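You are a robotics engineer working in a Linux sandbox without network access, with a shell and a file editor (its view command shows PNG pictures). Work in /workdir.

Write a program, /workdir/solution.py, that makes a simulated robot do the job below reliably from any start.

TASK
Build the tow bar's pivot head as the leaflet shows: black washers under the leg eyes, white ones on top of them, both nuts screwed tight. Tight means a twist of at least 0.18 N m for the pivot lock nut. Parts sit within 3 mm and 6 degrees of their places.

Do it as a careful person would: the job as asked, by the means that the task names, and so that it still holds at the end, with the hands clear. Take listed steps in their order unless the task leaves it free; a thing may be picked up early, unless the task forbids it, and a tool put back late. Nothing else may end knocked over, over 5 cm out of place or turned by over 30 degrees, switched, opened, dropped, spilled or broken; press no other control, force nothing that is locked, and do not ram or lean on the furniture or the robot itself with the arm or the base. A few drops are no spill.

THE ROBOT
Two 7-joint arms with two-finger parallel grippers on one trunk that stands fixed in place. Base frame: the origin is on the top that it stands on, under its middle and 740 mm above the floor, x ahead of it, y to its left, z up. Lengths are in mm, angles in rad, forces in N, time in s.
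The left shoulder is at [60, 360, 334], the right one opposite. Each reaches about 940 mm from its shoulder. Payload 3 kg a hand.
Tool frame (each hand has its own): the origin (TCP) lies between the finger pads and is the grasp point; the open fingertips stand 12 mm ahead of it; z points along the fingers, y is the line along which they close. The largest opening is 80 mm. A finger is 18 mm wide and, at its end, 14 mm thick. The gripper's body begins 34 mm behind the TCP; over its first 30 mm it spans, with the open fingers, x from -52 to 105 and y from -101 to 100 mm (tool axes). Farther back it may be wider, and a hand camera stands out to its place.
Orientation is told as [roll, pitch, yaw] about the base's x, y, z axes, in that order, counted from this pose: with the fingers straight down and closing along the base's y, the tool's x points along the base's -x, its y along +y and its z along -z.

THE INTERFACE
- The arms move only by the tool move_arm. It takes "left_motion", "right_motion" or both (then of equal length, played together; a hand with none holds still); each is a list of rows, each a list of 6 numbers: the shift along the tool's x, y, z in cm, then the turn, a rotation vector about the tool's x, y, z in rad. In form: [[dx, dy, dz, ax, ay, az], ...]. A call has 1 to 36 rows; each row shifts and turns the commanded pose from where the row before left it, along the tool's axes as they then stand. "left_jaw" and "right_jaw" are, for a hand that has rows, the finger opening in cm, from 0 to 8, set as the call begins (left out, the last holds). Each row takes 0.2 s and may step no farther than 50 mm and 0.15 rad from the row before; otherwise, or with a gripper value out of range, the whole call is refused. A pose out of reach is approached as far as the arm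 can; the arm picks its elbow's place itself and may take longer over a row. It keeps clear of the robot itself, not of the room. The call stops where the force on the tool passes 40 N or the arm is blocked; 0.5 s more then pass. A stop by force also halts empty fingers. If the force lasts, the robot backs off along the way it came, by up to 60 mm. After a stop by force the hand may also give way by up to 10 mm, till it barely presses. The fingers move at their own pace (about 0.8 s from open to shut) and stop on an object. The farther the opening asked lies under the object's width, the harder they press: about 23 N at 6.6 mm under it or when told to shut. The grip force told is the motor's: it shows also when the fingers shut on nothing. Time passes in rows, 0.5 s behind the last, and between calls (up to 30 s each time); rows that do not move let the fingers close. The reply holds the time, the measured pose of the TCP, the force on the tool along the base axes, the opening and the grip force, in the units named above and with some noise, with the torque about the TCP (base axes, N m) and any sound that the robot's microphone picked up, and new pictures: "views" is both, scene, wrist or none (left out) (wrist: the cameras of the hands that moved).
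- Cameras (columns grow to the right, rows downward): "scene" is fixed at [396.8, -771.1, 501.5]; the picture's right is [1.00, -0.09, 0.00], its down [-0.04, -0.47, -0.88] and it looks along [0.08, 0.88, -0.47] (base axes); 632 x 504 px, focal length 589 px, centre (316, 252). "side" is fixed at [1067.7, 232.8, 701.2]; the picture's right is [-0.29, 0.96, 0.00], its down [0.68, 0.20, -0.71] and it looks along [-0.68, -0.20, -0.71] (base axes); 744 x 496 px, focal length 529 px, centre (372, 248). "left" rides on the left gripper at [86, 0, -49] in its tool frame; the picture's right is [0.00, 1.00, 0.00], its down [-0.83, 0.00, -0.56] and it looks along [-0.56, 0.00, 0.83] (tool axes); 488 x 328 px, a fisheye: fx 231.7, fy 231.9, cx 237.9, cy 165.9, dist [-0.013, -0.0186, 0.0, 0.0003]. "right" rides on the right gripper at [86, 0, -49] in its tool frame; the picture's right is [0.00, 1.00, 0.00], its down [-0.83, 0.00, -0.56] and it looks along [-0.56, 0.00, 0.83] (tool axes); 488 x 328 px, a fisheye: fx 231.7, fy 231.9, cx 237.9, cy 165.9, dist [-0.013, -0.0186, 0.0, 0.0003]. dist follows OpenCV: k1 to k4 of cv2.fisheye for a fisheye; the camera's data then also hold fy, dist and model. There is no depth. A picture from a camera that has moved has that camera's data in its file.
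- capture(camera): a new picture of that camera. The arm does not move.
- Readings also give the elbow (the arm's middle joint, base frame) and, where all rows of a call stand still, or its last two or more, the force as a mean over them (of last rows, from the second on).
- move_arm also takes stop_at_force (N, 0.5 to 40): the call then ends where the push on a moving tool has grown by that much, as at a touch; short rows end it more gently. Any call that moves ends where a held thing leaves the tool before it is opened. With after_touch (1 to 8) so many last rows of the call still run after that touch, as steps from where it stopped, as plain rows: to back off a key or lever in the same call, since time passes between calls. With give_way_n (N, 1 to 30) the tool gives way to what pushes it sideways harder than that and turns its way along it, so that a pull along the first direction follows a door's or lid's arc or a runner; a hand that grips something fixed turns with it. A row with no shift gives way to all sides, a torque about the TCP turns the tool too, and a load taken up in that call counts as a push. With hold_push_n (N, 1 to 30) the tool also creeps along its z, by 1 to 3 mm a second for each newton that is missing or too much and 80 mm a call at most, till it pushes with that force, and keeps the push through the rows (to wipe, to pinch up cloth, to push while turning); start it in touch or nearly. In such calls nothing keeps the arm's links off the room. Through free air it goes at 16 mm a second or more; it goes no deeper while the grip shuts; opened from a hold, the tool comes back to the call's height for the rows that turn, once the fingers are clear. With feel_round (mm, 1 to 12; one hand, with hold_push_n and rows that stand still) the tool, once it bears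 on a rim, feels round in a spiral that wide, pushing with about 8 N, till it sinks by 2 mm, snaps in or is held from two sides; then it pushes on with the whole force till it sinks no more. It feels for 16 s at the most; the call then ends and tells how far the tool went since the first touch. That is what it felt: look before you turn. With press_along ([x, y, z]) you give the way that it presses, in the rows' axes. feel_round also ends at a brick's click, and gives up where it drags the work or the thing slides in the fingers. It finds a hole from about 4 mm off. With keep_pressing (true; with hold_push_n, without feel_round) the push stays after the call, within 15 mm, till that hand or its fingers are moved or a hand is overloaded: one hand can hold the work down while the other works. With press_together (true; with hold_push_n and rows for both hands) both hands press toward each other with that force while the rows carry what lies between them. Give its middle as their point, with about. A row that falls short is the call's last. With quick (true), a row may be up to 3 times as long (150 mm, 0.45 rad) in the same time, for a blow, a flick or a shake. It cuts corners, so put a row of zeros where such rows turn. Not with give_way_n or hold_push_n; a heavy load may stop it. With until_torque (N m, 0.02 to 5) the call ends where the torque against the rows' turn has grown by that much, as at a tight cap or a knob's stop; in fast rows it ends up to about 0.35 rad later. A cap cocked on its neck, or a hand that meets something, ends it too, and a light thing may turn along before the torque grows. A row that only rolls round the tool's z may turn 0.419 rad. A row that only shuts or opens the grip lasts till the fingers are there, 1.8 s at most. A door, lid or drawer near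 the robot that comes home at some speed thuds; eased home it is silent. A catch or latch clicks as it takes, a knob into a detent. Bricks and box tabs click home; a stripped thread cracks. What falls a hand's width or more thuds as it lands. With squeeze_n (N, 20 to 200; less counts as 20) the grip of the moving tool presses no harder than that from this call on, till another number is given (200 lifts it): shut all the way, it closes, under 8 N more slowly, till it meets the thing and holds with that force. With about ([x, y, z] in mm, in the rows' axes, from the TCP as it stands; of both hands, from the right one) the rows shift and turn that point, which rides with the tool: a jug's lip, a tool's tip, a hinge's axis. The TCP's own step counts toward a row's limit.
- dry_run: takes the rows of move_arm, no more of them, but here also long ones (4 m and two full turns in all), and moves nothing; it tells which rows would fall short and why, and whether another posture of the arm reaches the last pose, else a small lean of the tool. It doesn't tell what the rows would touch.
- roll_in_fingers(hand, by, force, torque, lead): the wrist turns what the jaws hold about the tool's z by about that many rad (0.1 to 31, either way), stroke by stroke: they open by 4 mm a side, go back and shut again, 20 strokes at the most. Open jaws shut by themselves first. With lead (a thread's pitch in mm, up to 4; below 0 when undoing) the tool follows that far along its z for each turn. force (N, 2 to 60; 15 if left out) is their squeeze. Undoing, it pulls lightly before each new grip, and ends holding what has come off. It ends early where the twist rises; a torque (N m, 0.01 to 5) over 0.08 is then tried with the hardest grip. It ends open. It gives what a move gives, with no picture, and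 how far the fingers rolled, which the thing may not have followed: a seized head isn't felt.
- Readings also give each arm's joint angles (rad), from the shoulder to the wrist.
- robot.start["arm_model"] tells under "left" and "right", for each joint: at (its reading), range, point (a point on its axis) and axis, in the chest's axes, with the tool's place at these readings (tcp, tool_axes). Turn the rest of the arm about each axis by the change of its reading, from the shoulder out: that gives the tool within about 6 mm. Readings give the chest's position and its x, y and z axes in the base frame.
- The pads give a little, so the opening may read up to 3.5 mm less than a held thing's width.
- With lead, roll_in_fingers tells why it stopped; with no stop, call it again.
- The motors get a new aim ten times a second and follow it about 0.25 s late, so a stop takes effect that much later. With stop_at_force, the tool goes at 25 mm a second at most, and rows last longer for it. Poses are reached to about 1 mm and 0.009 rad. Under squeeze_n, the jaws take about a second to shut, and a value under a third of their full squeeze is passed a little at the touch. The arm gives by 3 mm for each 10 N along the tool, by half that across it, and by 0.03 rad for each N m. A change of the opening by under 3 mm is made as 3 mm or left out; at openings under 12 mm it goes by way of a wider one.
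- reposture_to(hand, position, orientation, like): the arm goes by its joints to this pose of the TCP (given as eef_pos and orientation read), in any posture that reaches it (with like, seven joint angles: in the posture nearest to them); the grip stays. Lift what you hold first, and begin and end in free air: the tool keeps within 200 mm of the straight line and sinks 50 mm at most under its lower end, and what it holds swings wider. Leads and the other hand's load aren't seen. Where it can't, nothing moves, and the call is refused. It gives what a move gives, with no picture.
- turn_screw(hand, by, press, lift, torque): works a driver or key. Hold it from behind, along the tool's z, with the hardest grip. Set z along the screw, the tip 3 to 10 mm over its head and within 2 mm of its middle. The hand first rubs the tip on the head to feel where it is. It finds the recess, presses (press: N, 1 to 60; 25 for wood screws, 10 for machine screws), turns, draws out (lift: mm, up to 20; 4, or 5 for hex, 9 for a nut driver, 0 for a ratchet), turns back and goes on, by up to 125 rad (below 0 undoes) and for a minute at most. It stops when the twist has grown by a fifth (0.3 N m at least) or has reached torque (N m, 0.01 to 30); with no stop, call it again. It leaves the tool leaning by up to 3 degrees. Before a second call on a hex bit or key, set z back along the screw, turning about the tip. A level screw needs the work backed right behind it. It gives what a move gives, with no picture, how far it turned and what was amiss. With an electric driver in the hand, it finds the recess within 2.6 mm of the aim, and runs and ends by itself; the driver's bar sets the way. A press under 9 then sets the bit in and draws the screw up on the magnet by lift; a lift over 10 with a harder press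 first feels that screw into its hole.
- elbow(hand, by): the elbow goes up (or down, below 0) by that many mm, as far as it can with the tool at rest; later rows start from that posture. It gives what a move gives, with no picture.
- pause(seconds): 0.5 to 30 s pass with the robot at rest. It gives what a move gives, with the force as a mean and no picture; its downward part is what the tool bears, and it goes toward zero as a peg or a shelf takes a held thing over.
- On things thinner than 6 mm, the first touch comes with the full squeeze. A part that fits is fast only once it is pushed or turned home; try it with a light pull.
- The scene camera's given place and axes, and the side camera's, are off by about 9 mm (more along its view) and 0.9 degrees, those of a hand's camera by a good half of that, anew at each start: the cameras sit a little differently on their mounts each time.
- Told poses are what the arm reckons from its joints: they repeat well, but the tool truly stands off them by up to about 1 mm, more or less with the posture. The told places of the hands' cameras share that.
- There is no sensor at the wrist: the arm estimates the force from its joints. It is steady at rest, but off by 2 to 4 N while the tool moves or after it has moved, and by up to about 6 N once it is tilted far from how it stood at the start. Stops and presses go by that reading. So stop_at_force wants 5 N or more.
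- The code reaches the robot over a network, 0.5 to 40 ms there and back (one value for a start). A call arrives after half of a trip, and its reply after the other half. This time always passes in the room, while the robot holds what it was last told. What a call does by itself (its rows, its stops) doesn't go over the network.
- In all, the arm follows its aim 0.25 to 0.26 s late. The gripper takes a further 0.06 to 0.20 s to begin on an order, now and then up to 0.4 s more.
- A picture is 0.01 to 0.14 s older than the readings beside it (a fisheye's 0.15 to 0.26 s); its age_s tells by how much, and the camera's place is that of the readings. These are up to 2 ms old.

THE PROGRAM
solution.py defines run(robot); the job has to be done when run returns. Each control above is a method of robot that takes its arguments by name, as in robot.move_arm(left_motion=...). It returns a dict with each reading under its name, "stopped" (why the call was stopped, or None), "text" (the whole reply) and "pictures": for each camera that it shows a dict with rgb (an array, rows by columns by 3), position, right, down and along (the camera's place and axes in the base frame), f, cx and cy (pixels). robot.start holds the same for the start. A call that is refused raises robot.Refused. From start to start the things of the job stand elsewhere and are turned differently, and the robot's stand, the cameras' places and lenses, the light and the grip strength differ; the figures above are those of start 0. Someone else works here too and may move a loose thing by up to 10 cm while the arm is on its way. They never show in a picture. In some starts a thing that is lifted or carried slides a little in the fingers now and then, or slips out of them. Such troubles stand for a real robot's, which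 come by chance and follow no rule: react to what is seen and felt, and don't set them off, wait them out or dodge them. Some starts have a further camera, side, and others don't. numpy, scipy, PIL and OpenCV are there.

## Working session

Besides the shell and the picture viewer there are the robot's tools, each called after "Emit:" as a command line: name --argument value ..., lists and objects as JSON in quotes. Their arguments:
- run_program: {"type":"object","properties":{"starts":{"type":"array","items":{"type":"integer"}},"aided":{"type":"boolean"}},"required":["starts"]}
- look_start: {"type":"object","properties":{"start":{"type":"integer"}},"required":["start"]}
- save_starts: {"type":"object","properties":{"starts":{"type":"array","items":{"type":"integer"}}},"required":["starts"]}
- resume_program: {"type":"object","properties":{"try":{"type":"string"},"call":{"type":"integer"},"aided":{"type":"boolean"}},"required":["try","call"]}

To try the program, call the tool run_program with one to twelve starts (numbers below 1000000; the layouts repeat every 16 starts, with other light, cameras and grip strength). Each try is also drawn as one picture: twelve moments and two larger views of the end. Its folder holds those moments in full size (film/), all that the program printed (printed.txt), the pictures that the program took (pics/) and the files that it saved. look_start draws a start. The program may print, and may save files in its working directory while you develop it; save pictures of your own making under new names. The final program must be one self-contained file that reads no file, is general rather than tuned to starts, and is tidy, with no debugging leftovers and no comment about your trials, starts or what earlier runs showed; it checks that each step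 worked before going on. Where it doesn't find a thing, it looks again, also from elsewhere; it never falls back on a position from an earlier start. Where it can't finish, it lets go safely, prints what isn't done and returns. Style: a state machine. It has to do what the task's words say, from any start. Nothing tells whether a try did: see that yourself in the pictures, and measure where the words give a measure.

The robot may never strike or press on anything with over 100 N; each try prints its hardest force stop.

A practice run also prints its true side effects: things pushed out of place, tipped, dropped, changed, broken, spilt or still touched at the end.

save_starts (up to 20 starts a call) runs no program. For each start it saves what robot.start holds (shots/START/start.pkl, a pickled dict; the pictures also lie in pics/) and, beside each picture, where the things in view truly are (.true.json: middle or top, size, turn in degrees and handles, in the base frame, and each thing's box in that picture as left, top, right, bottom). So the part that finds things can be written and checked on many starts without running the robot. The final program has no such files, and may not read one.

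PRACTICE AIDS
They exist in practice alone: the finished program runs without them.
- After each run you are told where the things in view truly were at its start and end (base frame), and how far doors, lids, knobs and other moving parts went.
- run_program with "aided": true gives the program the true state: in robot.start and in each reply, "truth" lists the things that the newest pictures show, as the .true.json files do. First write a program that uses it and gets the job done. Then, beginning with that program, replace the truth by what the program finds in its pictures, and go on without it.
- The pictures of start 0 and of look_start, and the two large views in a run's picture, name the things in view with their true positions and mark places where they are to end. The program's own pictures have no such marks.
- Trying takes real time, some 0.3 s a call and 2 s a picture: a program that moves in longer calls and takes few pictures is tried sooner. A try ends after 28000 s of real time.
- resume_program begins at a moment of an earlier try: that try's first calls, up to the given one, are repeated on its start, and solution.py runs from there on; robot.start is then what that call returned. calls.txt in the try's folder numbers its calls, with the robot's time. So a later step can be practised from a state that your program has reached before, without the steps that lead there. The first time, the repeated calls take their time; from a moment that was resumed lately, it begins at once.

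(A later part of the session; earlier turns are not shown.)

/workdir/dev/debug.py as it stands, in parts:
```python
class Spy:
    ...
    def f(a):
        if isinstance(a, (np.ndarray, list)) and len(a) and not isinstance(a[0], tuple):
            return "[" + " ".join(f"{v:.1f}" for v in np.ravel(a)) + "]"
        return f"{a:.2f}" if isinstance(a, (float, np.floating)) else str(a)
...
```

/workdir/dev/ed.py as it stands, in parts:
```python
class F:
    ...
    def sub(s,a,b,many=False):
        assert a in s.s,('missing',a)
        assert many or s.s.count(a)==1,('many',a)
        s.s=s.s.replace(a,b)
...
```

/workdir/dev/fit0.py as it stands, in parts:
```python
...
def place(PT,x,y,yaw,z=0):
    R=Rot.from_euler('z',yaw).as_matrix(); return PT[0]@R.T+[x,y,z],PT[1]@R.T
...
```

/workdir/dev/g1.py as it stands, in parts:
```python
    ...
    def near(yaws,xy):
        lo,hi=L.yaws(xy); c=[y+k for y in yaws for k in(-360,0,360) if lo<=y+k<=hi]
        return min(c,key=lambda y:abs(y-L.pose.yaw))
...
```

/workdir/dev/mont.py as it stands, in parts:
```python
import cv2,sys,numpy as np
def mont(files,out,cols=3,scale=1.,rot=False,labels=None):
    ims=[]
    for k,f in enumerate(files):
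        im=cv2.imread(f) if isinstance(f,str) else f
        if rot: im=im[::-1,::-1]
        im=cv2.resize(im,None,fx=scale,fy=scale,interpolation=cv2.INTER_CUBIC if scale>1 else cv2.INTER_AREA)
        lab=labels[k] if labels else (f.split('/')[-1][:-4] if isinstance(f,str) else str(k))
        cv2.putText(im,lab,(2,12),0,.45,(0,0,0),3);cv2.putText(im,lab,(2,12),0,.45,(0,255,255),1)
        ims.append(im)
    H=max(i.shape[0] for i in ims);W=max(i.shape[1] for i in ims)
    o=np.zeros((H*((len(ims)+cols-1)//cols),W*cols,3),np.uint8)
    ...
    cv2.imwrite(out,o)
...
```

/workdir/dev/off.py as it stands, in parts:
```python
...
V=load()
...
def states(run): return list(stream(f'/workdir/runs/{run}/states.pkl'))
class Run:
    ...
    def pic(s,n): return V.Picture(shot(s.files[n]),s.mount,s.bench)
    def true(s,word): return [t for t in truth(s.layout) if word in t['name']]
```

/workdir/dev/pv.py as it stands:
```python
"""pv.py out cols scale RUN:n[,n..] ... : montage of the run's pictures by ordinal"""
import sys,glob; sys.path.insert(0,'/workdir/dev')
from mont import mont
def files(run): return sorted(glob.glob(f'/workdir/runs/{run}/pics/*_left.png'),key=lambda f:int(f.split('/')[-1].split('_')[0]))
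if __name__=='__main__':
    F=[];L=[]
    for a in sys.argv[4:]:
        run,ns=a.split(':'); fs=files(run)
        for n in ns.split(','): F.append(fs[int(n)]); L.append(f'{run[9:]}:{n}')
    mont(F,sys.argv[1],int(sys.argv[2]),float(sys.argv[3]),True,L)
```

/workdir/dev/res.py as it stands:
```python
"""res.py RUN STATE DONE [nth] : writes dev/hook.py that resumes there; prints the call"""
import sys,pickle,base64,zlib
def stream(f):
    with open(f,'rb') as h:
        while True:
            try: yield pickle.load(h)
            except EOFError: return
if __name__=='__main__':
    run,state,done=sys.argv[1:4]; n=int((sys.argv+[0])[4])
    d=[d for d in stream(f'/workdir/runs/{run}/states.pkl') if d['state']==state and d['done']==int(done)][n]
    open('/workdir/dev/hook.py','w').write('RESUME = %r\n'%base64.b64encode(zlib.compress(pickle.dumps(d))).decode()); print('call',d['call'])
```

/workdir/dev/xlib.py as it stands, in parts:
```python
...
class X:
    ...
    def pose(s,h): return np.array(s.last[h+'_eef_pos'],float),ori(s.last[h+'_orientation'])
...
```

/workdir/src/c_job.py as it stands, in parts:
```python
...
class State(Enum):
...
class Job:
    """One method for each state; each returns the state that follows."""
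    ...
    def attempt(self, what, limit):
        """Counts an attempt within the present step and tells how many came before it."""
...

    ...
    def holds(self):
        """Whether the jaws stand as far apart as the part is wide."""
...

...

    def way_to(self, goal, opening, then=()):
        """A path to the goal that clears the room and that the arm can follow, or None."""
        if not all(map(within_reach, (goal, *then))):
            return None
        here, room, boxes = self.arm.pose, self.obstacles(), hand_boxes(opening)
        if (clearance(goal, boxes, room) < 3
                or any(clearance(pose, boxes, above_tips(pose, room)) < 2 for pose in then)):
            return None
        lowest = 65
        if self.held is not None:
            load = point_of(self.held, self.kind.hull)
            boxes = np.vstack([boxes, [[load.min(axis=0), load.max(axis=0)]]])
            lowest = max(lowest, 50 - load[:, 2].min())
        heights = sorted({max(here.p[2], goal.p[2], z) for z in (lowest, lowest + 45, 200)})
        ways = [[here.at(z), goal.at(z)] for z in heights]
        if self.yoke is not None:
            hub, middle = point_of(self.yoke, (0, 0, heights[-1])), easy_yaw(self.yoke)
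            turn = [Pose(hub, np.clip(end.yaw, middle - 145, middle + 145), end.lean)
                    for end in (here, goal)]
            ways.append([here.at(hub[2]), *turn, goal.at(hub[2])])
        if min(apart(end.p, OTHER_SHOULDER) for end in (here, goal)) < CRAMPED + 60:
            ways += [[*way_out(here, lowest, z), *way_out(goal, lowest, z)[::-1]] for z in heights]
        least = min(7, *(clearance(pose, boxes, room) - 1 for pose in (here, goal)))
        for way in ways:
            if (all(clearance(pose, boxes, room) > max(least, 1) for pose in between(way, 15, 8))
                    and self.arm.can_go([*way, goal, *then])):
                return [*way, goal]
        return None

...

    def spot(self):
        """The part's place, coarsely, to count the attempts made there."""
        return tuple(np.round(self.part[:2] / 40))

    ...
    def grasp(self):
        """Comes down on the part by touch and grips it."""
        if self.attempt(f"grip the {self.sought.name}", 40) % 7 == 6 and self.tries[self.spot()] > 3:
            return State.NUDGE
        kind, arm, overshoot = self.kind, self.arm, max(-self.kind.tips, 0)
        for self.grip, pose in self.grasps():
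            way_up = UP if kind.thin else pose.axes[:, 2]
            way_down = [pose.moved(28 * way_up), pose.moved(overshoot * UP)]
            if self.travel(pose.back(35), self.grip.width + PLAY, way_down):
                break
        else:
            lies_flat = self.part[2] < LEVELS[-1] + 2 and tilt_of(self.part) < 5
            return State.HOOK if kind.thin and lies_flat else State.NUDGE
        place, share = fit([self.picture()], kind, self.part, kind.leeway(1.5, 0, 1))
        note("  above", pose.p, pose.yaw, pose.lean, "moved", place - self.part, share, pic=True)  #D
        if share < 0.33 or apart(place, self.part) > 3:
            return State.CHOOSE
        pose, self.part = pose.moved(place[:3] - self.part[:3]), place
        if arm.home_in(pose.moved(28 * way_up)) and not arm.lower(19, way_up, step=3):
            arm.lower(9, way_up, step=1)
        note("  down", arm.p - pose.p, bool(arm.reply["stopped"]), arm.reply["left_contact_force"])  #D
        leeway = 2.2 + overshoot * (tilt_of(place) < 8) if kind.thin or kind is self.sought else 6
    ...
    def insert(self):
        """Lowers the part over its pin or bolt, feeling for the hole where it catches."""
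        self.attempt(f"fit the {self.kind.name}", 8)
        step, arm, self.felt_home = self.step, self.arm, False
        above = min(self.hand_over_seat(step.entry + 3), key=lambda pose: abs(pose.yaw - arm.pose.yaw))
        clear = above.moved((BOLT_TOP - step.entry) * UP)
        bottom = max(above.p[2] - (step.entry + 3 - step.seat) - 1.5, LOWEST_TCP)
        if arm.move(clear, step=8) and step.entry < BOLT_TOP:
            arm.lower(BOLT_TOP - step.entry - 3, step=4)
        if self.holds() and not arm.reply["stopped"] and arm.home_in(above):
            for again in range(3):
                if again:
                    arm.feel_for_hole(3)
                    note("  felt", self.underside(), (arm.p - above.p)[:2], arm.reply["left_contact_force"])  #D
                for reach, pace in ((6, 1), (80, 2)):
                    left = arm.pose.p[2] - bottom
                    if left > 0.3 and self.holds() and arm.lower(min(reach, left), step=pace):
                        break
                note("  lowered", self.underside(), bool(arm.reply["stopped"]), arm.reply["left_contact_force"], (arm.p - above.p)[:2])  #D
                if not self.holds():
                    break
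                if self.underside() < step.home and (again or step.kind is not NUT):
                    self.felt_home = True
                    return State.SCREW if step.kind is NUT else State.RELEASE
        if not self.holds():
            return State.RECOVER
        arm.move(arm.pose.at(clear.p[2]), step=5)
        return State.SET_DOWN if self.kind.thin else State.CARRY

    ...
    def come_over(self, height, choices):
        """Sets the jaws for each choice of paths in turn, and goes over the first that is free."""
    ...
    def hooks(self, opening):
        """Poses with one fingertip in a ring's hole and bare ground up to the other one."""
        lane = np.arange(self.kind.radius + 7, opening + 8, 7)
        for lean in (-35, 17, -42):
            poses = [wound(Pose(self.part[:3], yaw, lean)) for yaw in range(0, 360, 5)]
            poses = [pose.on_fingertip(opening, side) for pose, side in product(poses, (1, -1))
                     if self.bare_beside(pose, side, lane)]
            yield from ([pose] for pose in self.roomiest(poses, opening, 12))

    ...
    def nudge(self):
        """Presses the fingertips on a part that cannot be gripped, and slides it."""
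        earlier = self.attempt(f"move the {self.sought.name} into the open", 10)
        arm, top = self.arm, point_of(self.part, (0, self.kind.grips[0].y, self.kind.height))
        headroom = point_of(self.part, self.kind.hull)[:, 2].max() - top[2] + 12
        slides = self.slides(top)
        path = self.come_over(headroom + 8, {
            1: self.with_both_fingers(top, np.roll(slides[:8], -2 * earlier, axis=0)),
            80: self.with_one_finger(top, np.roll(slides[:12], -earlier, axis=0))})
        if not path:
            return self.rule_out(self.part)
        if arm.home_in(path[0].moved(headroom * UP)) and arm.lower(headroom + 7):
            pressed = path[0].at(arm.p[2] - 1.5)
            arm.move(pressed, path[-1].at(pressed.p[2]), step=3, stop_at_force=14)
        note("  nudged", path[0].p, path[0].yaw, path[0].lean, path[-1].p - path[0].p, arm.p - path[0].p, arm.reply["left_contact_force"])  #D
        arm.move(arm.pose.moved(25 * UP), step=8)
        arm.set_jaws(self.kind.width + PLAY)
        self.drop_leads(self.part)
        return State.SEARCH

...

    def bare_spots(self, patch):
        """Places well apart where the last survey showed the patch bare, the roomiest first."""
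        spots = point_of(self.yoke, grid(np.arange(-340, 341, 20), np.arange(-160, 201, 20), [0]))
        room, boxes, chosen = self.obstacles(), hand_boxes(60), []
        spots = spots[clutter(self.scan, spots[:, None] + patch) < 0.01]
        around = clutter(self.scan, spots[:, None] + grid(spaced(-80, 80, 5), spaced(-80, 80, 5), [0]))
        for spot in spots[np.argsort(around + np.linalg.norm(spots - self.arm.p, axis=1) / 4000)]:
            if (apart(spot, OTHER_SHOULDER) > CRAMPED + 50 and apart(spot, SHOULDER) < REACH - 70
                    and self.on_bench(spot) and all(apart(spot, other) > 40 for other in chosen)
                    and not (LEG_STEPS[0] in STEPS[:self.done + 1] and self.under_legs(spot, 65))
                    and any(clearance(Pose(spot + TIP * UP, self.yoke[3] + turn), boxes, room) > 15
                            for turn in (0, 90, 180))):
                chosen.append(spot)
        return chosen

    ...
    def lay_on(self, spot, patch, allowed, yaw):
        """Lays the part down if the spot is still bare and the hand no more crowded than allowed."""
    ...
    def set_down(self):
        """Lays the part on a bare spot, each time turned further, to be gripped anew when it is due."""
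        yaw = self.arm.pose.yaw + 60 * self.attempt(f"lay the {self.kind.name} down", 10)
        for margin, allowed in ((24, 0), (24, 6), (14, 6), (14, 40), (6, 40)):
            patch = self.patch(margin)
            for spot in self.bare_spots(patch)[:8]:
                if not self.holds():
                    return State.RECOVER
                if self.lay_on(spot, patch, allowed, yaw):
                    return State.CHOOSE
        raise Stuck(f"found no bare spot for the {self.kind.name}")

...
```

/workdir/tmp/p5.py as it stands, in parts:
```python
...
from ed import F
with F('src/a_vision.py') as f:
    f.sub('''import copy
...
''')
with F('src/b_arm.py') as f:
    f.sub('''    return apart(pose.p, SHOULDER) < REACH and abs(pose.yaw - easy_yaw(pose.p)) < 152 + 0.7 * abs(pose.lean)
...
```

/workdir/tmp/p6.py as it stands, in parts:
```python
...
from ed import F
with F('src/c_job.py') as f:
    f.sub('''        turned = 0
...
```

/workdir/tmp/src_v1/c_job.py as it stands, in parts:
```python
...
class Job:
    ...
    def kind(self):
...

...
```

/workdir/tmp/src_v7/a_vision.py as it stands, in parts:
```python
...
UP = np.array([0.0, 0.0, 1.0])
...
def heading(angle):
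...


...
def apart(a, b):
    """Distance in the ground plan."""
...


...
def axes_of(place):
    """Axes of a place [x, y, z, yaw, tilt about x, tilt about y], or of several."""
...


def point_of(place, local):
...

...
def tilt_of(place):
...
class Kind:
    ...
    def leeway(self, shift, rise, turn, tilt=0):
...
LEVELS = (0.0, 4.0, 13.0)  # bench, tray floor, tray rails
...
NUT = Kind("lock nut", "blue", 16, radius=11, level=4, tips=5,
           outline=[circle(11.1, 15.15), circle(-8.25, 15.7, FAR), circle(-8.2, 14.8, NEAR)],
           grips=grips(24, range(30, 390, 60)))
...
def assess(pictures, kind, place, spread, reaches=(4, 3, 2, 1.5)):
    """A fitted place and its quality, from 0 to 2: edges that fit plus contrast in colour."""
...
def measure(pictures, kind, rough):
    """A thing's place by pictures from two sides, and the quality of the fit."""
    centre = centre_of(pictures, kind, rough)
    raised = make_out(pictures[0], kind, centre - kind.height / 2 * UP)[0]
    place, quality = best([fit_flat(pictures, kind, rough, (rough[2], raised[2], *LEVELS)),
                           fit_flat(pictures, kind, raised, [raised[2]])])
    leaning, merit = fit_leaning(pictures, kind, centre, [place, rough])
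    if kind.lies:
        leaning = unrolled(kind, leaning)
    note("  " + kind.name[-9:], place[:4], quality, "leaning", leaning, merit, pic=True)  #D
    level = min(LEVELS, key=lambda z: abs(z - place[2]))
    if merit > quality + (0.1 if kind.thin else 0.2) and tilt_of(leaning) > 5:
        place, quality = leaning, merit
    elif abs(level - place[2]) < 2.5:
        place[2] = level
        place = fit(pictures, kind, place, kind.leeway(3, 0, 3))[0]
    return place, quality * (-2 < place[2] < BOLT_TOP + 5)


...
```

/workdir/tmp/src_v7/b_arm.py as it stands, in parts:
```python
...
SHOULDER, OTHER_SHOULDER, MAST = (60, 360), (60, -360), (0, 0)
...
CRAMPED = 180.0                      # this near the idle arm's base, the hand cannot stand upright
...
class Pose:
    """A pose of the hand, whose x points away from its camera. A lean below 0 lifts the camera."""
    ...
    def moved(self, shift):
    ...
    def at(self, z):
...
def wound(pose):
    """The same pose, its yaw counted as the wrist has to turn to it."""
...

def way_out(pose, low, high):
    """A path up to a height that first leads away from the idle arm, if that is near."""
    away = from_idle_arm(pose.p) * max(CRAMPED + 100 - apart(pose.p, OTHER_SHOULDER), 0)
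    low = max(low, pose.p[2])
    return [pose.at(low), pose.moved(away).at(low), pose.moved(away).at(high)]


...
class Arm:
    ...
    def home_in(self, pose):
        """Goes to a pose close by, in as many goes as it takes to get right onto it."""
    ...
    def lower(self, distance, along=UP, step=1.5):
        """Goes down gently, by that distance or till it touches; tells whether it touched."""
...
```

```bash
cd /workdir && n=$(grep -n "CHOOSE 4" runs/046_start100/log.txt | head -1 | cut -d: -f1); sed -n "$n,$((n+120))p" runs/046_start100/log.txt | cut -c1-200
```

```text
CHOOSE 4 t=236 #142
black thrust washer [(0.51, 296, -289), (0.46, 295, -289), (0.34, 295, -289)]
INSPECT 4 t=236 #142
  st washer [295.6 -289.3 13.2 0.0] 1.66 leaning [295.5 -289.3 13.1 0.0 -0.4 -0.3] 1.66 pic42
GRASP 4 t=240 #146
  above [295.5 -289.4 22.0] -210.00 0 moved [-0.1 0.2 0.0 0.0 0.0 0.0] 0.64 pic43
  down [0.2 0.3 0.4] False [-0.8 -0.9 1.2]
  gripped 43.80 18.80 [0.1 0.3 -9.5 -149.8 -0.0 0.1]
CARRY 4 t=253 #153
  !! 155 move_arm stopped in row 9 (left hand): the held thing left the tool; the commanded pose is now the measured one
SET_DOWN 4 t=257 #155
RECOVER 4 t=257 #155
  recover [315.6 -254.2 110.8] 0.00 stopped in row 9 (left hand): the held thing left the tool; the commanded pose is now the measured one
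SEARCH 4 t=260 #157
  looked about pic45
CHOOSE 4 t=264 #162
black thrust washer [(0.6, 329, -285), (0.38, 331, -284), (0.13, 421, -64)]
INSPECT 4 t=264 #162
  st washer [330.0 -284.8 12.4 0.0] 1.23 leaning [328.2 -285.6 9.2 0.0 -11.5 11.4] 1.77 pic47
GRASP 4 t=268 #166
  above [332.4 -281.3 17.7] -134.78 0 moved [-0.2 0.1 0.0 0.0 0.0 0.0] 0.77 pic48
  down [-0.3 -0.7 7.4] True [-1.9 -1.2 0.6]
CHOOSE 4 t=278 #173
black thrust washer [(1.0, 328, -286), (0.13, 421, -64), (0.08, 362, 69)]
INSPECT 4 t=278 #173
  st washer [330.9 -283.6 15.9 0.0] 1.39 leaning [328.8 -285.2 10.3 0.0 -9.0 11.7] 1.72 pic50
GRASP 4 t=281 #177
  above [333.6 -281.5 18.8] -142.44 0 moved [-0.1 -0.4 0.0 0.0 0.0 0.0] 0.77 pic51
  down [0.6 -0.4 6.2] True [-0.5 -1.2 2.4]
CHOOSE 4 t=292 #186
black thrust washer [(1.0, 329, -285), (0.13, 421, -64), (0.08, 362, 69)]
INSPECT 4 t=292 #186
  st washer [330.8 -284.2 14.9 0.0] 1.36 leaning [328.6 -285.5 9.9 0.0 -11.4 10.0] 1.74 pic53
GRASP 4 t=295 #190
  above [332.6 -281.0 18.4] -131.09 0 moved [-0.1 -0.2 0.0 0.0 0.0 0.0] 0.66 pic54
  down [0.5 -0.9 6.5] True [0.1 -0.8 2.8]
CHOOSE 4 t=306 #199
black thrust washer [(1.0, 329, -285), (0.13, 421, -64), (0.08, 362, 69)]
INSPECT 4 t=306 #199
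  st washer [330.7 -283.6 15.5 0.0] 1.35 leaning [328.9 -285.3 10.2 0.0 -10.0 12.3] 1.71 pic56
GRASP 4 t=310 #203
  above [333.6 -281.5 18.7] -140.83 0 moved [-0.1 -0.2 0.0 0.0 0.0 0.0] 0.70 pic57
  down [0.7 -0.5 6.4] True [-0.5 0.9 1.6]
CHOOSE 4 t=318 #209
black thrust washer [(1.0, 329, -285), (0.13, 421, -64), (0.08, 362, 69)]
INSPECT 4 t=318 #209
  st washer [329.6 -284.2 14.0 0.0] 1.37 leaning [326.9 -286.0 7.6 0.0 -13.1 14.9] 1.66 pic59
GRASP 4 t=321 #213
  above [331.4 -282.1 16.1] -138.59 0 moved [0.1 -0.4 0.0 0.0 0.0 0.0] 0.75 pic60
  down [-0.2 -0.0 8.8] True [0.2 0.1 0.5]
CHOOSE 4 t=329 #219
black thrust washer [(1.0, 327, -286), (0.13, 421, -64), (0.08, 362, 69)]
INSPECT 4 t=329 #219
  st washer [330.7 -284.0 15.0 0.0] 1.34 leaning [329.0 -285.3 10.5 0.0 -10.2 10.0] 1.71 pic62
GRASP 4 t=332 #223
NUDGE 4 t=332 #223
  nudged [329.7 -284.6 26.8] -254.76 0 [-16.0 27.7 0.0] [-15.4 28.2 0.9] [-0.6 -0.8 0.5]
SEARCH 4 t=353 #234
  looked about pic64
CHOOSE 4 t=358 #239
black thrust washer [(0.5, 325, -274), (0.38, 325, -275), (0.15, 421, -64)]
INSPECT 4 t=358 #239
  st washer [324.3 -273.9 9.8 0.0] 1.16 leaning [323.9 -274.8 9.3 0.0 -8.6 9.6] 1.59 pic66
GRASP 4 t=362 #243
  above [328.4 -270.8 17.8] -138.18 0 moved [-0.2 -0.4 0.0 0.0 0.0 0.0] 0.68 pic67
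  down [0.9 0.1 7.1] True [-1.7 0.7 1.9]
CHOOSE 4 t=375 #252
black thrust washer [(1.0, 324, -275), (0.15, 421, -64), (0.13, 421, -64)]
INSPECT 4 t=375 #252
  st washer [324.6 -273.9 11.3 0.0] 1.37 leaning [323.9 -274.7 9.8 0.0 -9.9 9.3] 1.77 pic69
GRASP 4 t=379 #256
  above [328.0 -270.4 18.3] -133.24 0 moved [-0.0 0.3 0.0 0.0 0.0 0.0] 0.88 pic70
  down [0.4 -0.8 6.8] True [-0.7 -0.6 1.1]
CHOOSE 4 t=390 #265
black thrust washer [(1.0, 324, -275), (0.15, 421, -64), (0.13, 421, -64)]
INSPECT 4 t=390 #265
  st washer [324.6 -273.8 11.2 0.0] 1.34 leaning [323.8 -274.6 9.4 0.0 -10.8 9.8] 1.70 pic72
GRASP 4 t=393 #269
  above [327.8 -270.1 17.9] -132.13 0 moved [0.0 -0.5 0.0 0.0 0.0 0.0] 0.88 pic73
  down [-0.3 -0.8 7.0] True [-1.4 -0.2 3.0]
CHOOSE 4 t=401 #275
black thrust washer [(1.0, 324, -275), (0.15, 421, -64), (0.13, 421, -64)]
INSPECT 4 t=401 #275
  st washer [324.5 -273.9 11.0 0.0] 1.36 leaning [323.9 -274.6 10.2 0.0 -9.4 8.7] 1.73 pic75
GRASP 4 t=404 #279
  above [328.0 -270.2 18.7] -132.98 0 moved [0.3 0.4 0.0 0.0 0.0 0.0] 0.83 pic76
  down [0.0 -0.2 6.3] True [-1.3 0.9 2.3]
CHOOSE 4 t=412 #285
black thrust washer [(1.0, 324, -275), (0.15, 421, -64), (0.13, 421, -64)]
INSPECT 4 t=412 #285
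  st washer [325.3 -273.3 13.8 0.0] 1.38 leaning [324.0 -274.6 9.9 0.0 -9.7 9.5] 1.74 pic78
GRASP 4 t=415 #289
  above [328.2 -270.4 18.4] -134.41 0 moved [-0.1 -0.2 0.0 0.0 0.0 0.0] 0.79 pic79
  down [-0.3 -0.2 6.5] True [-1.0 0.1 1.4]
CHOOSE 4 t=426 #298
black thrust washer [(1.0, 324, -275), (0.15, 421, -64), (0.13, 421, -64)]
INSPECT 4 t=426 #298
  st washer [324.8 -274.0 11.1 0.0] 1.36 leaning [323.9 -274.8 9.3 0.0 -10.0 9.5] 1.74 pic81
GRASP 4 t=429 #302
  above [328.1 -270.4 17.8] -133.60 0 moved [-0.5 -0.2 0.0 0.0 0.0 0.0] 0.77 pic82
  down [0.1 0.3 7.0] True [-1.3 0.3 3.4]
CHOOSE 4 t=440 #311
black thrust washer [(1.0, 324, -275), (0.15, 421, -64), (0.13, 421, -64)]
INSPECT 4 t=440 #311
  st washer [325.2 -273.4 14.0 0.0] 1.35 leaning [324.0 -274.7 9.8 0.0 -10.1 10.3] 1.64 pic84
GRASP 4 t=443 #315
NUDGE 4 t=443 #315
  nudged [324.7 -274.0 26.2] -254.76 0 [24.5 -20.6 0.0] [24.1 -20.2 0.4] [-1.0 -0.1 1.0]
SEARCH 4 t=461 #323
  looked about pic86
CHOOSE 4 t=467 #328
black thrust washer [(0.45, 333, -283), (0.34, 335, -286), (0.15, 421, -64)]
INSPECT 4 t=467 #328
  st washer [332.8 -282.4 7.0 0.0] 1.16 leaning [333.2 -284.5 9.3 0.0 -9.0 10.0] 1.56 pic88
GRASP 4 t=470 #332
  above [337.6 -280.5 17.8] -138.07 0 moved [-0.4 0.2 0.0 0.0 0.0 0.0] 0.68 pic89
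  down [0.8 -0.0 0.0] False [0.2 0.1 0.6]
  gripped 48.40 18.70 [6.0 -0.5 -8.8 138.3 -0.1 -13.3]
SET_DOWN 4 t=491 #342
  bare? [256.0 24.5 0.0] 0.08 pic90
RECOVER 4 t=495 #344
```

```bash
cd /workdir && python3 dev/pv.py tmp/v.png 2 2 046_start100:47,48,50,89; n=$(grep -n "CHOOSE 13" runs/046_start105/log.txt | head -1 | cut -d: -f1); sed -n "$n,$((n+28))p" runs/046_start105/log.txt | cut -c1-220; n=$(grep -n "RECOVER 4 t=495" runs/046_start100/log.txt | head -1 | cut -d: -f1); sed -n "$n,$((n+25))p" runs/046_start100/log.txt | cut -c1-200
```

```text
CHOOSE 13 t=951 #914
lock nut [(0.22, 712, 143), (0.19, 711, 143), (0.16, 717, 140)]
INSPECT 13 t=951 #914
  lock nut [715.7 144.1 7.5 0.0] 1.51 leaning [715.9 143.3 7.4 0.0 -2.7 -0.8] 1.50 pic114
   lock nut [716.7 139.8 -2.1 116.2] 0.58 leaning [721.6 153.0 33.9 115.9 -6.7 13.8] 0.63 pic114
   lock nut [710.8 138.0 -0.3 15.1] 0.79 leaning [707.9 134.4 7.3 14.4 -33.6 28.8] 0.82 pic114
GRASP 13 t=956 #918
  above [715.7 144.1 25.0] -105.51 0 moved [-0.5 1.1 0.0 0.0 0.0 0.0] 0.69 pic115
  down [-0.5 0.5 0.4] False [1.6 0.0 0.7]
  gripped 22.80 43.90 [0.4 0.8 -18.0 105.5 0.3 0.0]
CARRY 13 t=970 #926
  in hand [0.6 0.4 -18.0 0.0 0.3 -0.8] moved [0.1 0.4 0.1 0.0 0.3 -0.8] 0.60
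  yoke [-0.2 0.0 0.1] 0.84 pic116
INSERT 13 t=975 #928
  lowered 76.12 True [-0.2 0.0 -0.1] [0.4 0.1]
  felt 69.02 [-3.7 -3.1] [2.3 -1.3 1.4]
  lowered 69.02 True [1.1 -0.6 1.1] [-3.7 -3.1]
  felt 68.92 [-3.7 -3.1] [0.0 -1.5 1.2]
  lowered 68.92 True [-0.6 -0.4 0.7] [-3.7 -3.1]
CARRY 13 t=994 #939
  in hand [0.5 0.5 -18.0 0.0 1.2 0.1] moved [-0.1 0.1 -0.0 0.0 0.9 0.9] 0.50
  yoke [0.2 0.4 0.3] 0.86 pic117
INSERT 13 t=996 #941
  lowered 76.09 True [0.7 -0.7 0.3] [-0.3 0.1]
  felt 68.89 [-4.4 -3.0] [0.7 -1.6 1.3]
  lowered 68.89 True [0.7 -1.1 1.0] [-4.4 -3.0]
  felt 68.89 [-4.4 -3.0] [0.7 -1.4 1.1]
  lowered 68.89 True [0.6 -1.3 0.9] [-4.4 -3.0]
CARRY 13 t=1015 #952
RECOVER 4 t=495 #344
  recover [224.7 -4.1 101.5] 0.00
SEARCH 4 t=499 #346
  looked about pic92
CHOOSE 4 t=503 #351
black thrust washer [(0.18, 276, -166), (0.17, 276, -166), (0.15, 421, -64)]
INSPECT 4 t=503 #351
  st washer [279.0 -180.3 4.8 0.0] 1.65 leaning [278.9 -180.4 4.6 0.0 -0.6 0.0] 1.65 pic94
GRASP 4 t=507 #355
  above [278.7 -180.6 13.0] -135.00 0 moved [-0.2 -0.2 0.0 0.0 0.0 0.0] 0.72 pic95
  down [0.1 -0.3 5.5] True [-0.6 0.2 2.0]
  gripped 44.20 18.10 [-0.3 -0.3 -14.7 135.2 0.0 0.1]
CARRY 4 t=522 #366
  in hand [0.7 -0.1 -14.0 0.0 -0.3 -2.9] moved [1.1 -0.1 0.7 0.0 -0.3 -3.0] 0.33
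  in hand [0.7 -0.1 -14.0 0.0 -0.3 -2.9] moved [1.1 -0.1 0.7 0.0 -0.3 -3.0] 0.33
  in hand [1.5 0.6 -13.5 0.0 0.3 1.3] moved [1.9 0.6 1.2 0.0 0.3 1.2] 0.69
  in hand [1.3 0.6 -13.3 0.0 0.2 1.4] moved [1.7 0.6 1.4 0.0 0.2 1.3] 0.68
  yoke [0.1 0.3 0.3] 0.75 pic96
INSERT 4 t=528 #368
  lowered 28.14 False [-1.5 1.0 0.8] [0.4 0.3]
RELEASE 4 t=537 #373
VERIFY 4 t=539 #374
  yoke [-0.1 -0.3 -0.0] 0.74 pic98
  seated [0.4 -0.2 0.8 0.0 0.6 -1.7] 0.97 True
CHOOSE 5 t=544 #379
INSPECT 5 t=544 #379
```

View /workdir/tmp/v.png

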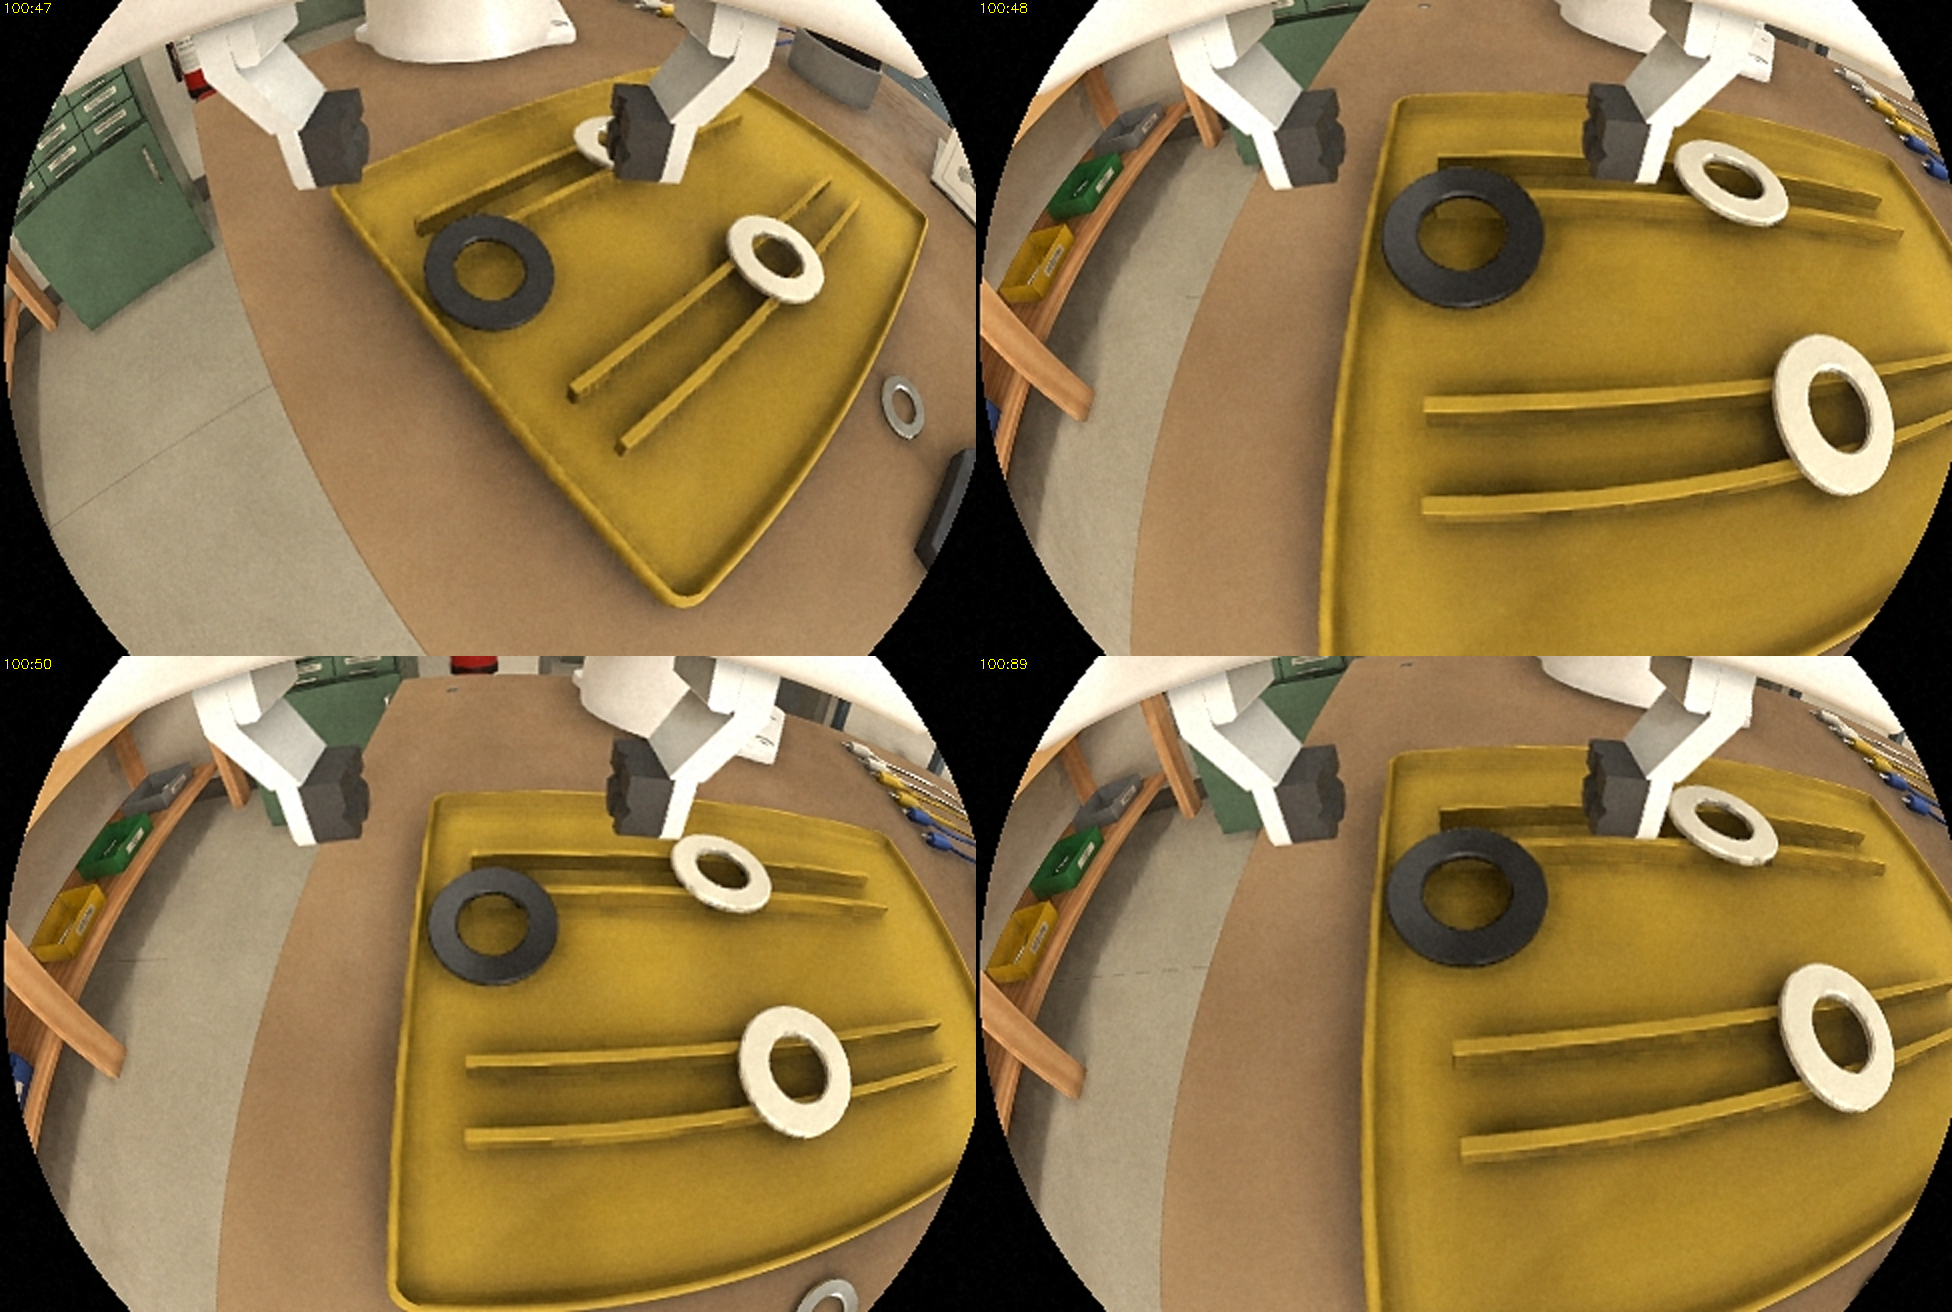

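```bash
cd /workdir && cat dev/e15.py | head -40; cat dev/off.py | head -40
```

```text
from off import *
import sys
def job(run,state,done,nth=0):
    r=Run(run); d=[d for d in r.states if d['state']==state and d['done']==done][nth]
    K={k.name:k for k in [s.kind for s in V.STEPS]+[f for v in V.FALLEN.values() for f in v]}
    J=V.Job.__new__(V.Job); J.__dict__.update(d); J.kind=K[d['kind']]; J.sought=K[d['sought']]; J.scan=[]; J.leads={J.sought:[]}
    J.arm=types.SimpleNamespace(pose=V.Pose(*d['arm'][0])); return r,J
if __name__=='__main__':
  out=[]
  for run,done,nth,ns in (('032_start38',10,0,(295,296)),('032_start38',13,0,(475,476)),('032_start44',2,1,(68,69)),('032_start38',6,0,(133,134))):
    try: r,J=job(run,'SEARCH',done,nth)
    except Exception as e: print(run,done,e); continue
    pics=[J.loose_in(r.pic(n)) for n in ns]; J.add_leads(J.sought,pics,0.04)
    print(run,J.sought.name,[(round(s,2),p[:3].round().tolist()) for p,s in sorted(J.leads[J.sought],key=lambda l:-l[1])[:5]])
    for p in pics: out.append((p.colours[J.sought.colour]*200*p.clear+55*p.clear).astype(np.uint8)[::-1,::-1])
  cv2.imwrite('../tmp/m.png',np.vstack([np.hstack(out[k::2]) for k in (0,1)]))
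"""offline access to a run's pictures"""
import sys,glob,json,pickle,types,numpy as np,cv2
sys.path.insert(0,'/workdir/dev')
from data import truth, overlay
from res import stream
from mont import mont
def load():
    src=''.join(open(f).read() for f in sorted(glob.glob('/workdir/src/[a-z]_*.py')))
    src=''.join(l for l in src.splitlines(True) if not l.rstrip().endswith('#D'))
    V=types.ModuleType('V'); sys.modules['V']=V; exec(compile(src,'V','exec'),V.__dict__); return V
V=load()
def files(run): return sorted(glob.glob(f'/workdir/runs/{run}/pics/*_left.png'),key=lambda f:int(f.split('/')[-1].split('_')[0]))
def shot(f):
    d=json.load(open(f[:-3]+'json')); d['rgb']=cv2.imread(f)[...,::-1].copy(); return d
def states(run): return list(stream(f'/workdir/runs/{run}/states.pkl'))
class Run:
    def __init__(s,run):
        s.run=run; s.files=files(run); s.states=states(run); s.first=[d for d in s.states if d['state']=='CHOOSE'][0]
        s.mount,s.bench,s.yoke=s.first['mount'],s.first['bench'],s.first['yoke']; s.layout=int(run.split('start')[1])%16
    def pic(s,n): return V.Picture(shot(s.files[n]),s.mount,s.bench)
    def true(s,word): return [t for t in truth(s.layout) if word in t['name']]
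```

```bash
cd /workdir/dev && cat > e20.py <<'EOF'
from off import *
import re,collections
z=collections.defaultdict(list)
for run in sorted(glob.glob('/workdir/runs/04[0-6]_start*'))+sorted(glob.glob('/workdir/runs/03[0-9]_start*')):
    try: S=list(stream(run+'/states.pkl'))
    except Exception as e: continue
    for d in S:
        if d['state']=='GRASP' and d['kind']==d.get('sought'):
            p=d['part']
            if p[2] not in (0,4,13) and V.tilt_of(p)<5: z[d['kind']].append((run[-12:],round(p[2],1),int(p[0]),int(p[1])))
            z['n '+d['kind']].append(1)
for k,v in z.items(): print(k,len(v),v[:25] if not k.startswith('n ') else '')
r=Run('046_start105')
d=[d for d in r.states if d['state']=='GRASP' and d['done']==13][0]
pics=[r.pic(113),r.pic(114)]
print([p.p for p in pics])
for lv in (0,2,4,6,7.5):
    pl=np.array([715.7,144.1,7.5,0,0,0.]); 
    s=pl[:3]+16*V.UP-pics[0].p; o=pl[:3]+s*(lv-pl[2])/s[2]
    print(lv,V.assess(pics,V.NUT,[*o,0,0,0],V.NUT.leeway(3,0,3)),V.assess(pics,V.NUT,[*o,0,0,0],V.NUT.leeway(4,6,3),(5,3,2,1.5)))
print(r.true('nut'))
EOF
python3 e20.py
```

```text
n red bumper 117 
n bushing 175 
n black thrust washer 146 
n leg eye 115 
n white thrust washer 157 
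n top plate 53 
n bolt washer 194 
n lock nut 83 
white thrust washer 26 [('046_start100', np.float64(16.1), 251, -84), ('/032_start38', np.float64(20.3), 502, 38), ('/032_start38', np.float64(19.7), 502, 38), ('/032_start38', np.float64(19.9), 503, 37), ('/032_start38', np.float64(20.3), 503, 38), ('/032_start38', np.float64(20.1), 503, 37), ('/032_start38', np.float64(19.9), 503, 37), ('/032_start38', np.float64(19.6), 503, 37), ('/032_start38', np.float64(20.4), 503, 37), ('/032_start38', np.float64(19.8), 503, 37), ('/032_start38', np.float64(20.4), 503, 37), ('/032_start38', np.float64(19.9), 503, 37), ('/032_start38', np.float64(20.4), 503, 37), ('/032_start38', np.float64(20.2), 503, 37), ('/032_start38', np.float64(20.0), 504, 37), ('/032_start38', np.float64(20.2), 503, 37), ('/032_start38', np.float64(20.0), 503, 37), ('/032_start38', np.float64(20.1), 503, 37), ('/032_start38', np.float64(20.5), 504, 37), ('/032_start38', np.float64(19.9), 504, 37), ('/032_start38', np.float64(20.5), 504, 37), ('/032_start38', np.float64(20.0), 503, 37), ('/032_start38', np.float64(20.1), 504, 37), ('/032_start38', np.float64(20.3), 505, 37), ('/032_start44', np.float64(18.9), 526, 97)]
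lock nut 4 [('046_start102', np.float64(7.9), 692, 225), ('046_start105', np.float64(7.5), 715, 144), ('/039_start40', np.float64(65.5), 475, 42), ('/039_start40', np.float64(65.1), 477, 45)]
bushing 2 [('/031_start33', np.float64(6.7), 247, -62), ('/031_start38', np.float64(6.9), 314, -121)]
red bumper 4 [('/031_start34', np.float64(29.5), 460, -36), ('/031_start36', np.float64(16.2), 231, -96), ('/031_start36', np.float64(8.2), 226, -101), ('/031_start36', np.float64(10.4), 227, -100)]
top plate 1 [('/032_start38', np.float64(9.2), 630, 124)]
leg eye 2 [('/032_start40', np.float64(26.3), 596, 137), ('/039_start36', np.float64(27.7), 592, 132)]
[array([761.68447214, 194.49525195, 172.7859344 ]), array([792.58265307, 222.89564866, 129.58921577])]
0 (array([713.4964175 , 140.94655837,   0.        ,   0.        ,
         0.        ,   0.        ]), 1.2039558930056435) (array([714.51833852, 143.17683635,   3.45739041,   0.        ,
         0.        ,   0.        ]), 1.2811493518923927)
2 (array([713.8517397 , 141.66119903,   2.        ,   0.        ,
         0.        ,   0.        ]), 1.4094790093542084) (array([714.44194238, 143.07031839,   3.49155184,   0.        ,
         0.        ,   0.        ]), 1.2749213655789693)
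4 (array([714.59206237, 143.19657501,   4.        ,   0.        ,
         0.        ,   0.        ]), 1.3412846815390664) (array([715.87443761, 144.2307058 ,   7.55331573,   0.        ,
         0.        ,   0.        ]), 1.462965627193451)
6 (array([714.79095738, 142.98244246,   6.        ,   0.        ,
         0.        ,   0.        ]), 1.5661030411720276) (array([716.17281584, 144.63144384,   8.10514274,   0.        ,
         0.        ,   0.        ]), 1.4450263686180116)
7.5 (array([715.68213656, 144.09428942,   7.5       ,   0.        ,
         0.        ,   0.        ]), 1.5010713040828705) (array([716.27491203, 144.74969112,   8.25752839,   0.        ,
         0.        ,   0.        ]), 1.4310610003471376)
[{'name': 'pivot lock nut', 'centre': [713.0, 141.0, 12.0], 'size': [24.0, 28.0, 16.0], 'yaw': 45.0, 'tilt': 0, 'foot_top_z': [4.0, 20.0], 'box': [148, 120, 164, 135]}, {'name': 'pivot lock nut', 'centre': [660.0, 194.0, 12.0], 'size': [24.0, 28.0, 16.0], 'yaw': 45.0, 'tilt': 0, 'foot_top_z': [4.0, 20.0], 'box': [171, 90, 188, 107]}]
```

```bash
cd /workdir/dev && cat > p1.py <<'EOF'
from ed import F
with F('src/a_vision.py') as f:
    f.sub("    elif abs(level - place[2]) < 2.5:", "    elif abs(level - place[2]) < (2.5 if kind.thin else 4.4):")
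with F('src/b_arm.py') as f:
    f.sub('''def way_out(pose, low, high):
    """A path up to a height that first leads away from the idle arm, if that is near."""''',
'''def way_out(pose, low, high, slant=0.0):
    """A path up to a height that first leads away from the idle arm, if that is near."""''')
    f.sub("    return [pose.at(low), pose.moved(away).at(low), pose.moved(away).at(high)]",
          "    return [pose.moved(slant * away).at(low), pose.moved(away).at(low), pose.moved(away).at(high)]")
with F('src/c_job.py') as f:
    f.sub('''            ways += [[*way_out(here, lowest, z), *way_out(goal, lowest, z)[::-1]] for z in heights]
''','''            ways += [[*way_out(here, lowest, z, slant), *way_out(goal, lowest, z)[::-1]]
                     for slant, z in product(self.slants(lowest), heights)]
''')
    f.sub('''    def way_to(self, goal''','''    def slants(self, height):
        """How far the hand has to make way for the idle arm as it rises to that height."""
        here = self.arm.pose
        is_near = apart(here.p, OTHER_SHOULDER) < CRAMPED + 60 and here.p[2] < height
        return (0, 0.25) if is_near else (0,)

    def way_to(self, goal''')
EOF
echo skip
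```

```text
skip
```

```bash
cd /workdir/dev && cat > p1.py <<'EOF'
from ed import F
with F('src/a_vision.py') as f:
    f.sub("    elif abs(level - place[2]) < 2.5:", "    elif abs(level - place[2]) < (2.5 if kind.thin else 4.4):")
with F('src/b_arm.py') as f:
    f.sub('def way_out(pose, low, high):', 'def way_out(pose, low, high, slant=0.0):')
    f.sub("    return [pose.at(low), pose.moved(away).at(low), pose.moved(away).at(high)]",
          "    return [pose.moved(slant * away).at(low), pose.moved(away).at(low), pose.moved(away).at(high)]")
with F('src/c_job.py') as f:
    f.sub('''            ways += [[*way_out(here, lowest, z), *way_out(goal, lowest, z)[::-1]] for z in heights]
''','''            ways += [[*way_out(here, lowest, z, slant), *way_out(goal, lowest, z)[::-1]]
                     for slant, z in product((0, 0.25) if here.p[2] < lowest else (0,), heights)]
''')
    # set down
    f.sub('''    def bare_spots(self, patch):''','''    def bare_spots(self, patch, specks):''')
    f.sub("spots[:, None] + patch) < 0.01]", "spots[:, None] + patch) < specks]")
    f.sub('''            for spot in self.bare_spots(patch)[:8]:
                if not self.holds():
                    return State.RECOVER
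                if self.lay_on(spot, patch, allowed, yaw):
                    return State.CHOOSE
        raise Stuck''','''            for spot in self.bare_spots(patch, 0.01 + allowed / 1000)[:8]:
                if self.holds() and self.lay_on(spot, patch, allowed, yaw):
                    return State.CHOOSE
            if not self.holds():
                return State.RECOVER
        raise Stuck''')
    # insert
    f.sub('''        self.attempt(f"fit the {self.kind.name}", 8)''','''        earlier = self.attempt(f"fit the {self.kind.name}", 10)''')
    f.sub("        return State.SET_DOWN if self.kind.thin else State.CARRY", "        return State.SET_DOWN if self.kind.thin or earlier % 2 else State.CARRY")
    # hook
    f.sub('''        if self.attempt(f"grip the {self.sought.name}", 40) % 7 == 6 and self.tries[self.spot()] > 3:
            return State.NUDGE
        kind, arm, overshoot = self.kind, self.arm, max(-self.kind.tips, 0)
''','''        kind, arm, overshoot = self.kind, self.arm, max(-self.kind.tips, 0)
        earlier, misses = self.attempt(f"grip the {self.sought.name}", 40), self.tries[self.spot()]
        may_hook = kind.thin and self.lowest_point() < LEVELS[-1] + 2
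        if may_hook and misses > 1 and earlier % 2 == 0:
            return State.HOOK
        if not may_hook and misses > 3 and earlier % 7 == 6:
            return State.NUDGE
''')
    f.sub('''            lies_flat = self.part[2] < LEVELS[-1] + 2 and tilt_of(self.part) < 5
            return State.HOOK if kind.thin and lies_flat else State.NUDGE
''','''            return State.HOOK if may_hook else State.NUDGE
''')
    f.sub('''    def spot(self):''','''    def lowest_point(self):
        """The height of what the part lies on."""
        return point_of(self.part, self.kind.hull)[:, 2].min()

    def spot(self):''')
    f.sub('''        for lean in (-35, 17, -42):
            poses = [wound(Pose(self.part[:3], yaw, lean)) for yaw in range(0, 360, 5)]
''','''        hole = np.append(self.part[:2], self.lowest_point())
        yaws = [yaw for yaw in range(0, 360, 5) if abs(axes_of(self.part)[:, 2] @ heading(yaw + 90)) < 0.17]
        for lean in (-35, 17, -42):
            poses = [wound(Pose(hole, yaw, lean)) for yaw in yaws]
''')
EOF
python3 p1.py; grep -n "def hook" -A22 ../src/c_job.py | sed -n 1,60p
```

```text
709:    def hooks(self, opening):
710-        """Poses with one fingertip in a ring's hole and bare ground up to the other one."""
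711-        lane = np.arange(self.kind.radius + 7, opening + 8, 7)
712-        hole = np.append(self.part[:2], self.lowest_point())
713-        yaws = [yaw for yaw in range(0, 360, 5) if abs(axes_of(self.part)[:, 2] @ heading(yaw + 90)) < 0.17]
714-        for lean in (-35, 17, -42):
715-            poses = [wound(Pose(hole, yaw, lean)) for yaw in yaws]
716-            poses = [pose.on_fingertip(opening, side) for pose, side in product(poses, (1, -1))
717-                     if self.bare_beside(pose, side, lane)]
718-            yield from ([pose] for pose in self.roomiest(poses, opening, 12))
719-
720:    def hook(self):
721-        """Draws a ring that the hand cannot get at to itself by the hole, and grips it by the wall."""
722-        if self.attempt(f"get at the {self.kind.name}", 12) % 3 == 2:
723-            return State.NUDGE
724-        path = self.come_over(25, {30: self.hooks(30), 80: self.hooks(80)})
725-        if not path:
726-            return State.NUDGE
727-        arm, pose = self.arm, path[0]
728-        if arm.home_in(pose.moved(9 * UP)) and not arm.lower(5, step=1):
729-            arm.lower(6, step=1)
730-        note("  touch", pose.p, pose.yaw, pose.lean, arm.width, arm.p - pose.p, arm.reply["left_contact_force"])  #D
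731-        arm.set_jaws(0, gently=True)
732-        note("  shut", arm.p - pose.p, arm.reply["left_contact_force"], arm.width)  #D
733-        wall = self.kind.radius - np.hypot(*self.kind.border[:, :2].T).min()
734-        drawn = apart(pose.p, self.part) - self.kind.radius + wall / 2
735-        self.take_up(self.part + np.append(drawn * heading(bearing(pose.p - self.part[:3])), (0, 0, 0)))
736-        self.grip = Grip(wall)
737-        arm.move(arm.pose.moved(25 * UP), step=4)
738-        return State.SET_DOWN if self.holds() else State.RECOVER
739-
740-    def slides(self, top):
741-        """Shifts that would take the part out into the open, the best first."""
742-        room = self.obstacles()
```

```bash
cd /workdir/dev && cat > p2.py <<'EOF'
from ed import F
with F('src/c_job.py') as f:
    f.sub('''        path = self.come_over(25, {30: self.hooks(30), 80: self.hooks(80)})
''','''        headroom = np.ptp(self.heights()) + 5
        path = self.come_over(headroom + 16, {30: self.hooks(30), 80: self.hooks(80)})
''')
    f.sub("        if arm.home_in(pose.moved(9 * UP)) and not arm.lower(5, step=1):", "        if arm.home_in(pose.moved(headroom * UP)) and not arm.lower(headroom - 4, step=1):")
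    f.sub('''    def lowest_point(self):
        """The height of what the part lies on."""
        return point_of(self.part, self.kind.hull)[:, 2].min()
''','''    def heights(self):
        """The heights of points all over the part as it lies."""
        return point_of(self.part, self.kind.hull)[:, 2]
''')
    f.sub("self.lowest_point()", "self.heights().min()", True)
    f.sub("        headroom = point_of(self.part, self.kind.hull)[:, 2].max() - top[2] + 12", "        headroom = self.heights().max() - top[2] + 12")
    f.sub('''        hole = np.append(self.part[:2], self.heights().min())
        yaws = [yaw for yaw in range(0, 360, 5) if abs(axes_of(self.part)[:, 2] @ heading(yaw + 90)) < 0.17]
''','''        hole, axis = np.append(self.part[:2], self.heights().min()), axes_of(self.part)[:, 2]
        yaws = [yaw for yaw in range(0, 360, 5) if abs(axis @ heading(yaw + 90)) < 0.17]
''')
EOF
python3 p2.py; cd ..; python3 dev/res.py 046_start100 CHOOSE 4 1; cat > dev/t4.py <<'EOF'

GOTO = "SURVEY"
_choose = Job.choose
def choose(self):
    if self.done == 5: print("GOT IT"); return None
    return _choose(self)
Job.choose = choose
EOF
python3 dev/build.py dev/hook.py dev/t4.py
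```

```text
call 162
1895 lines
```

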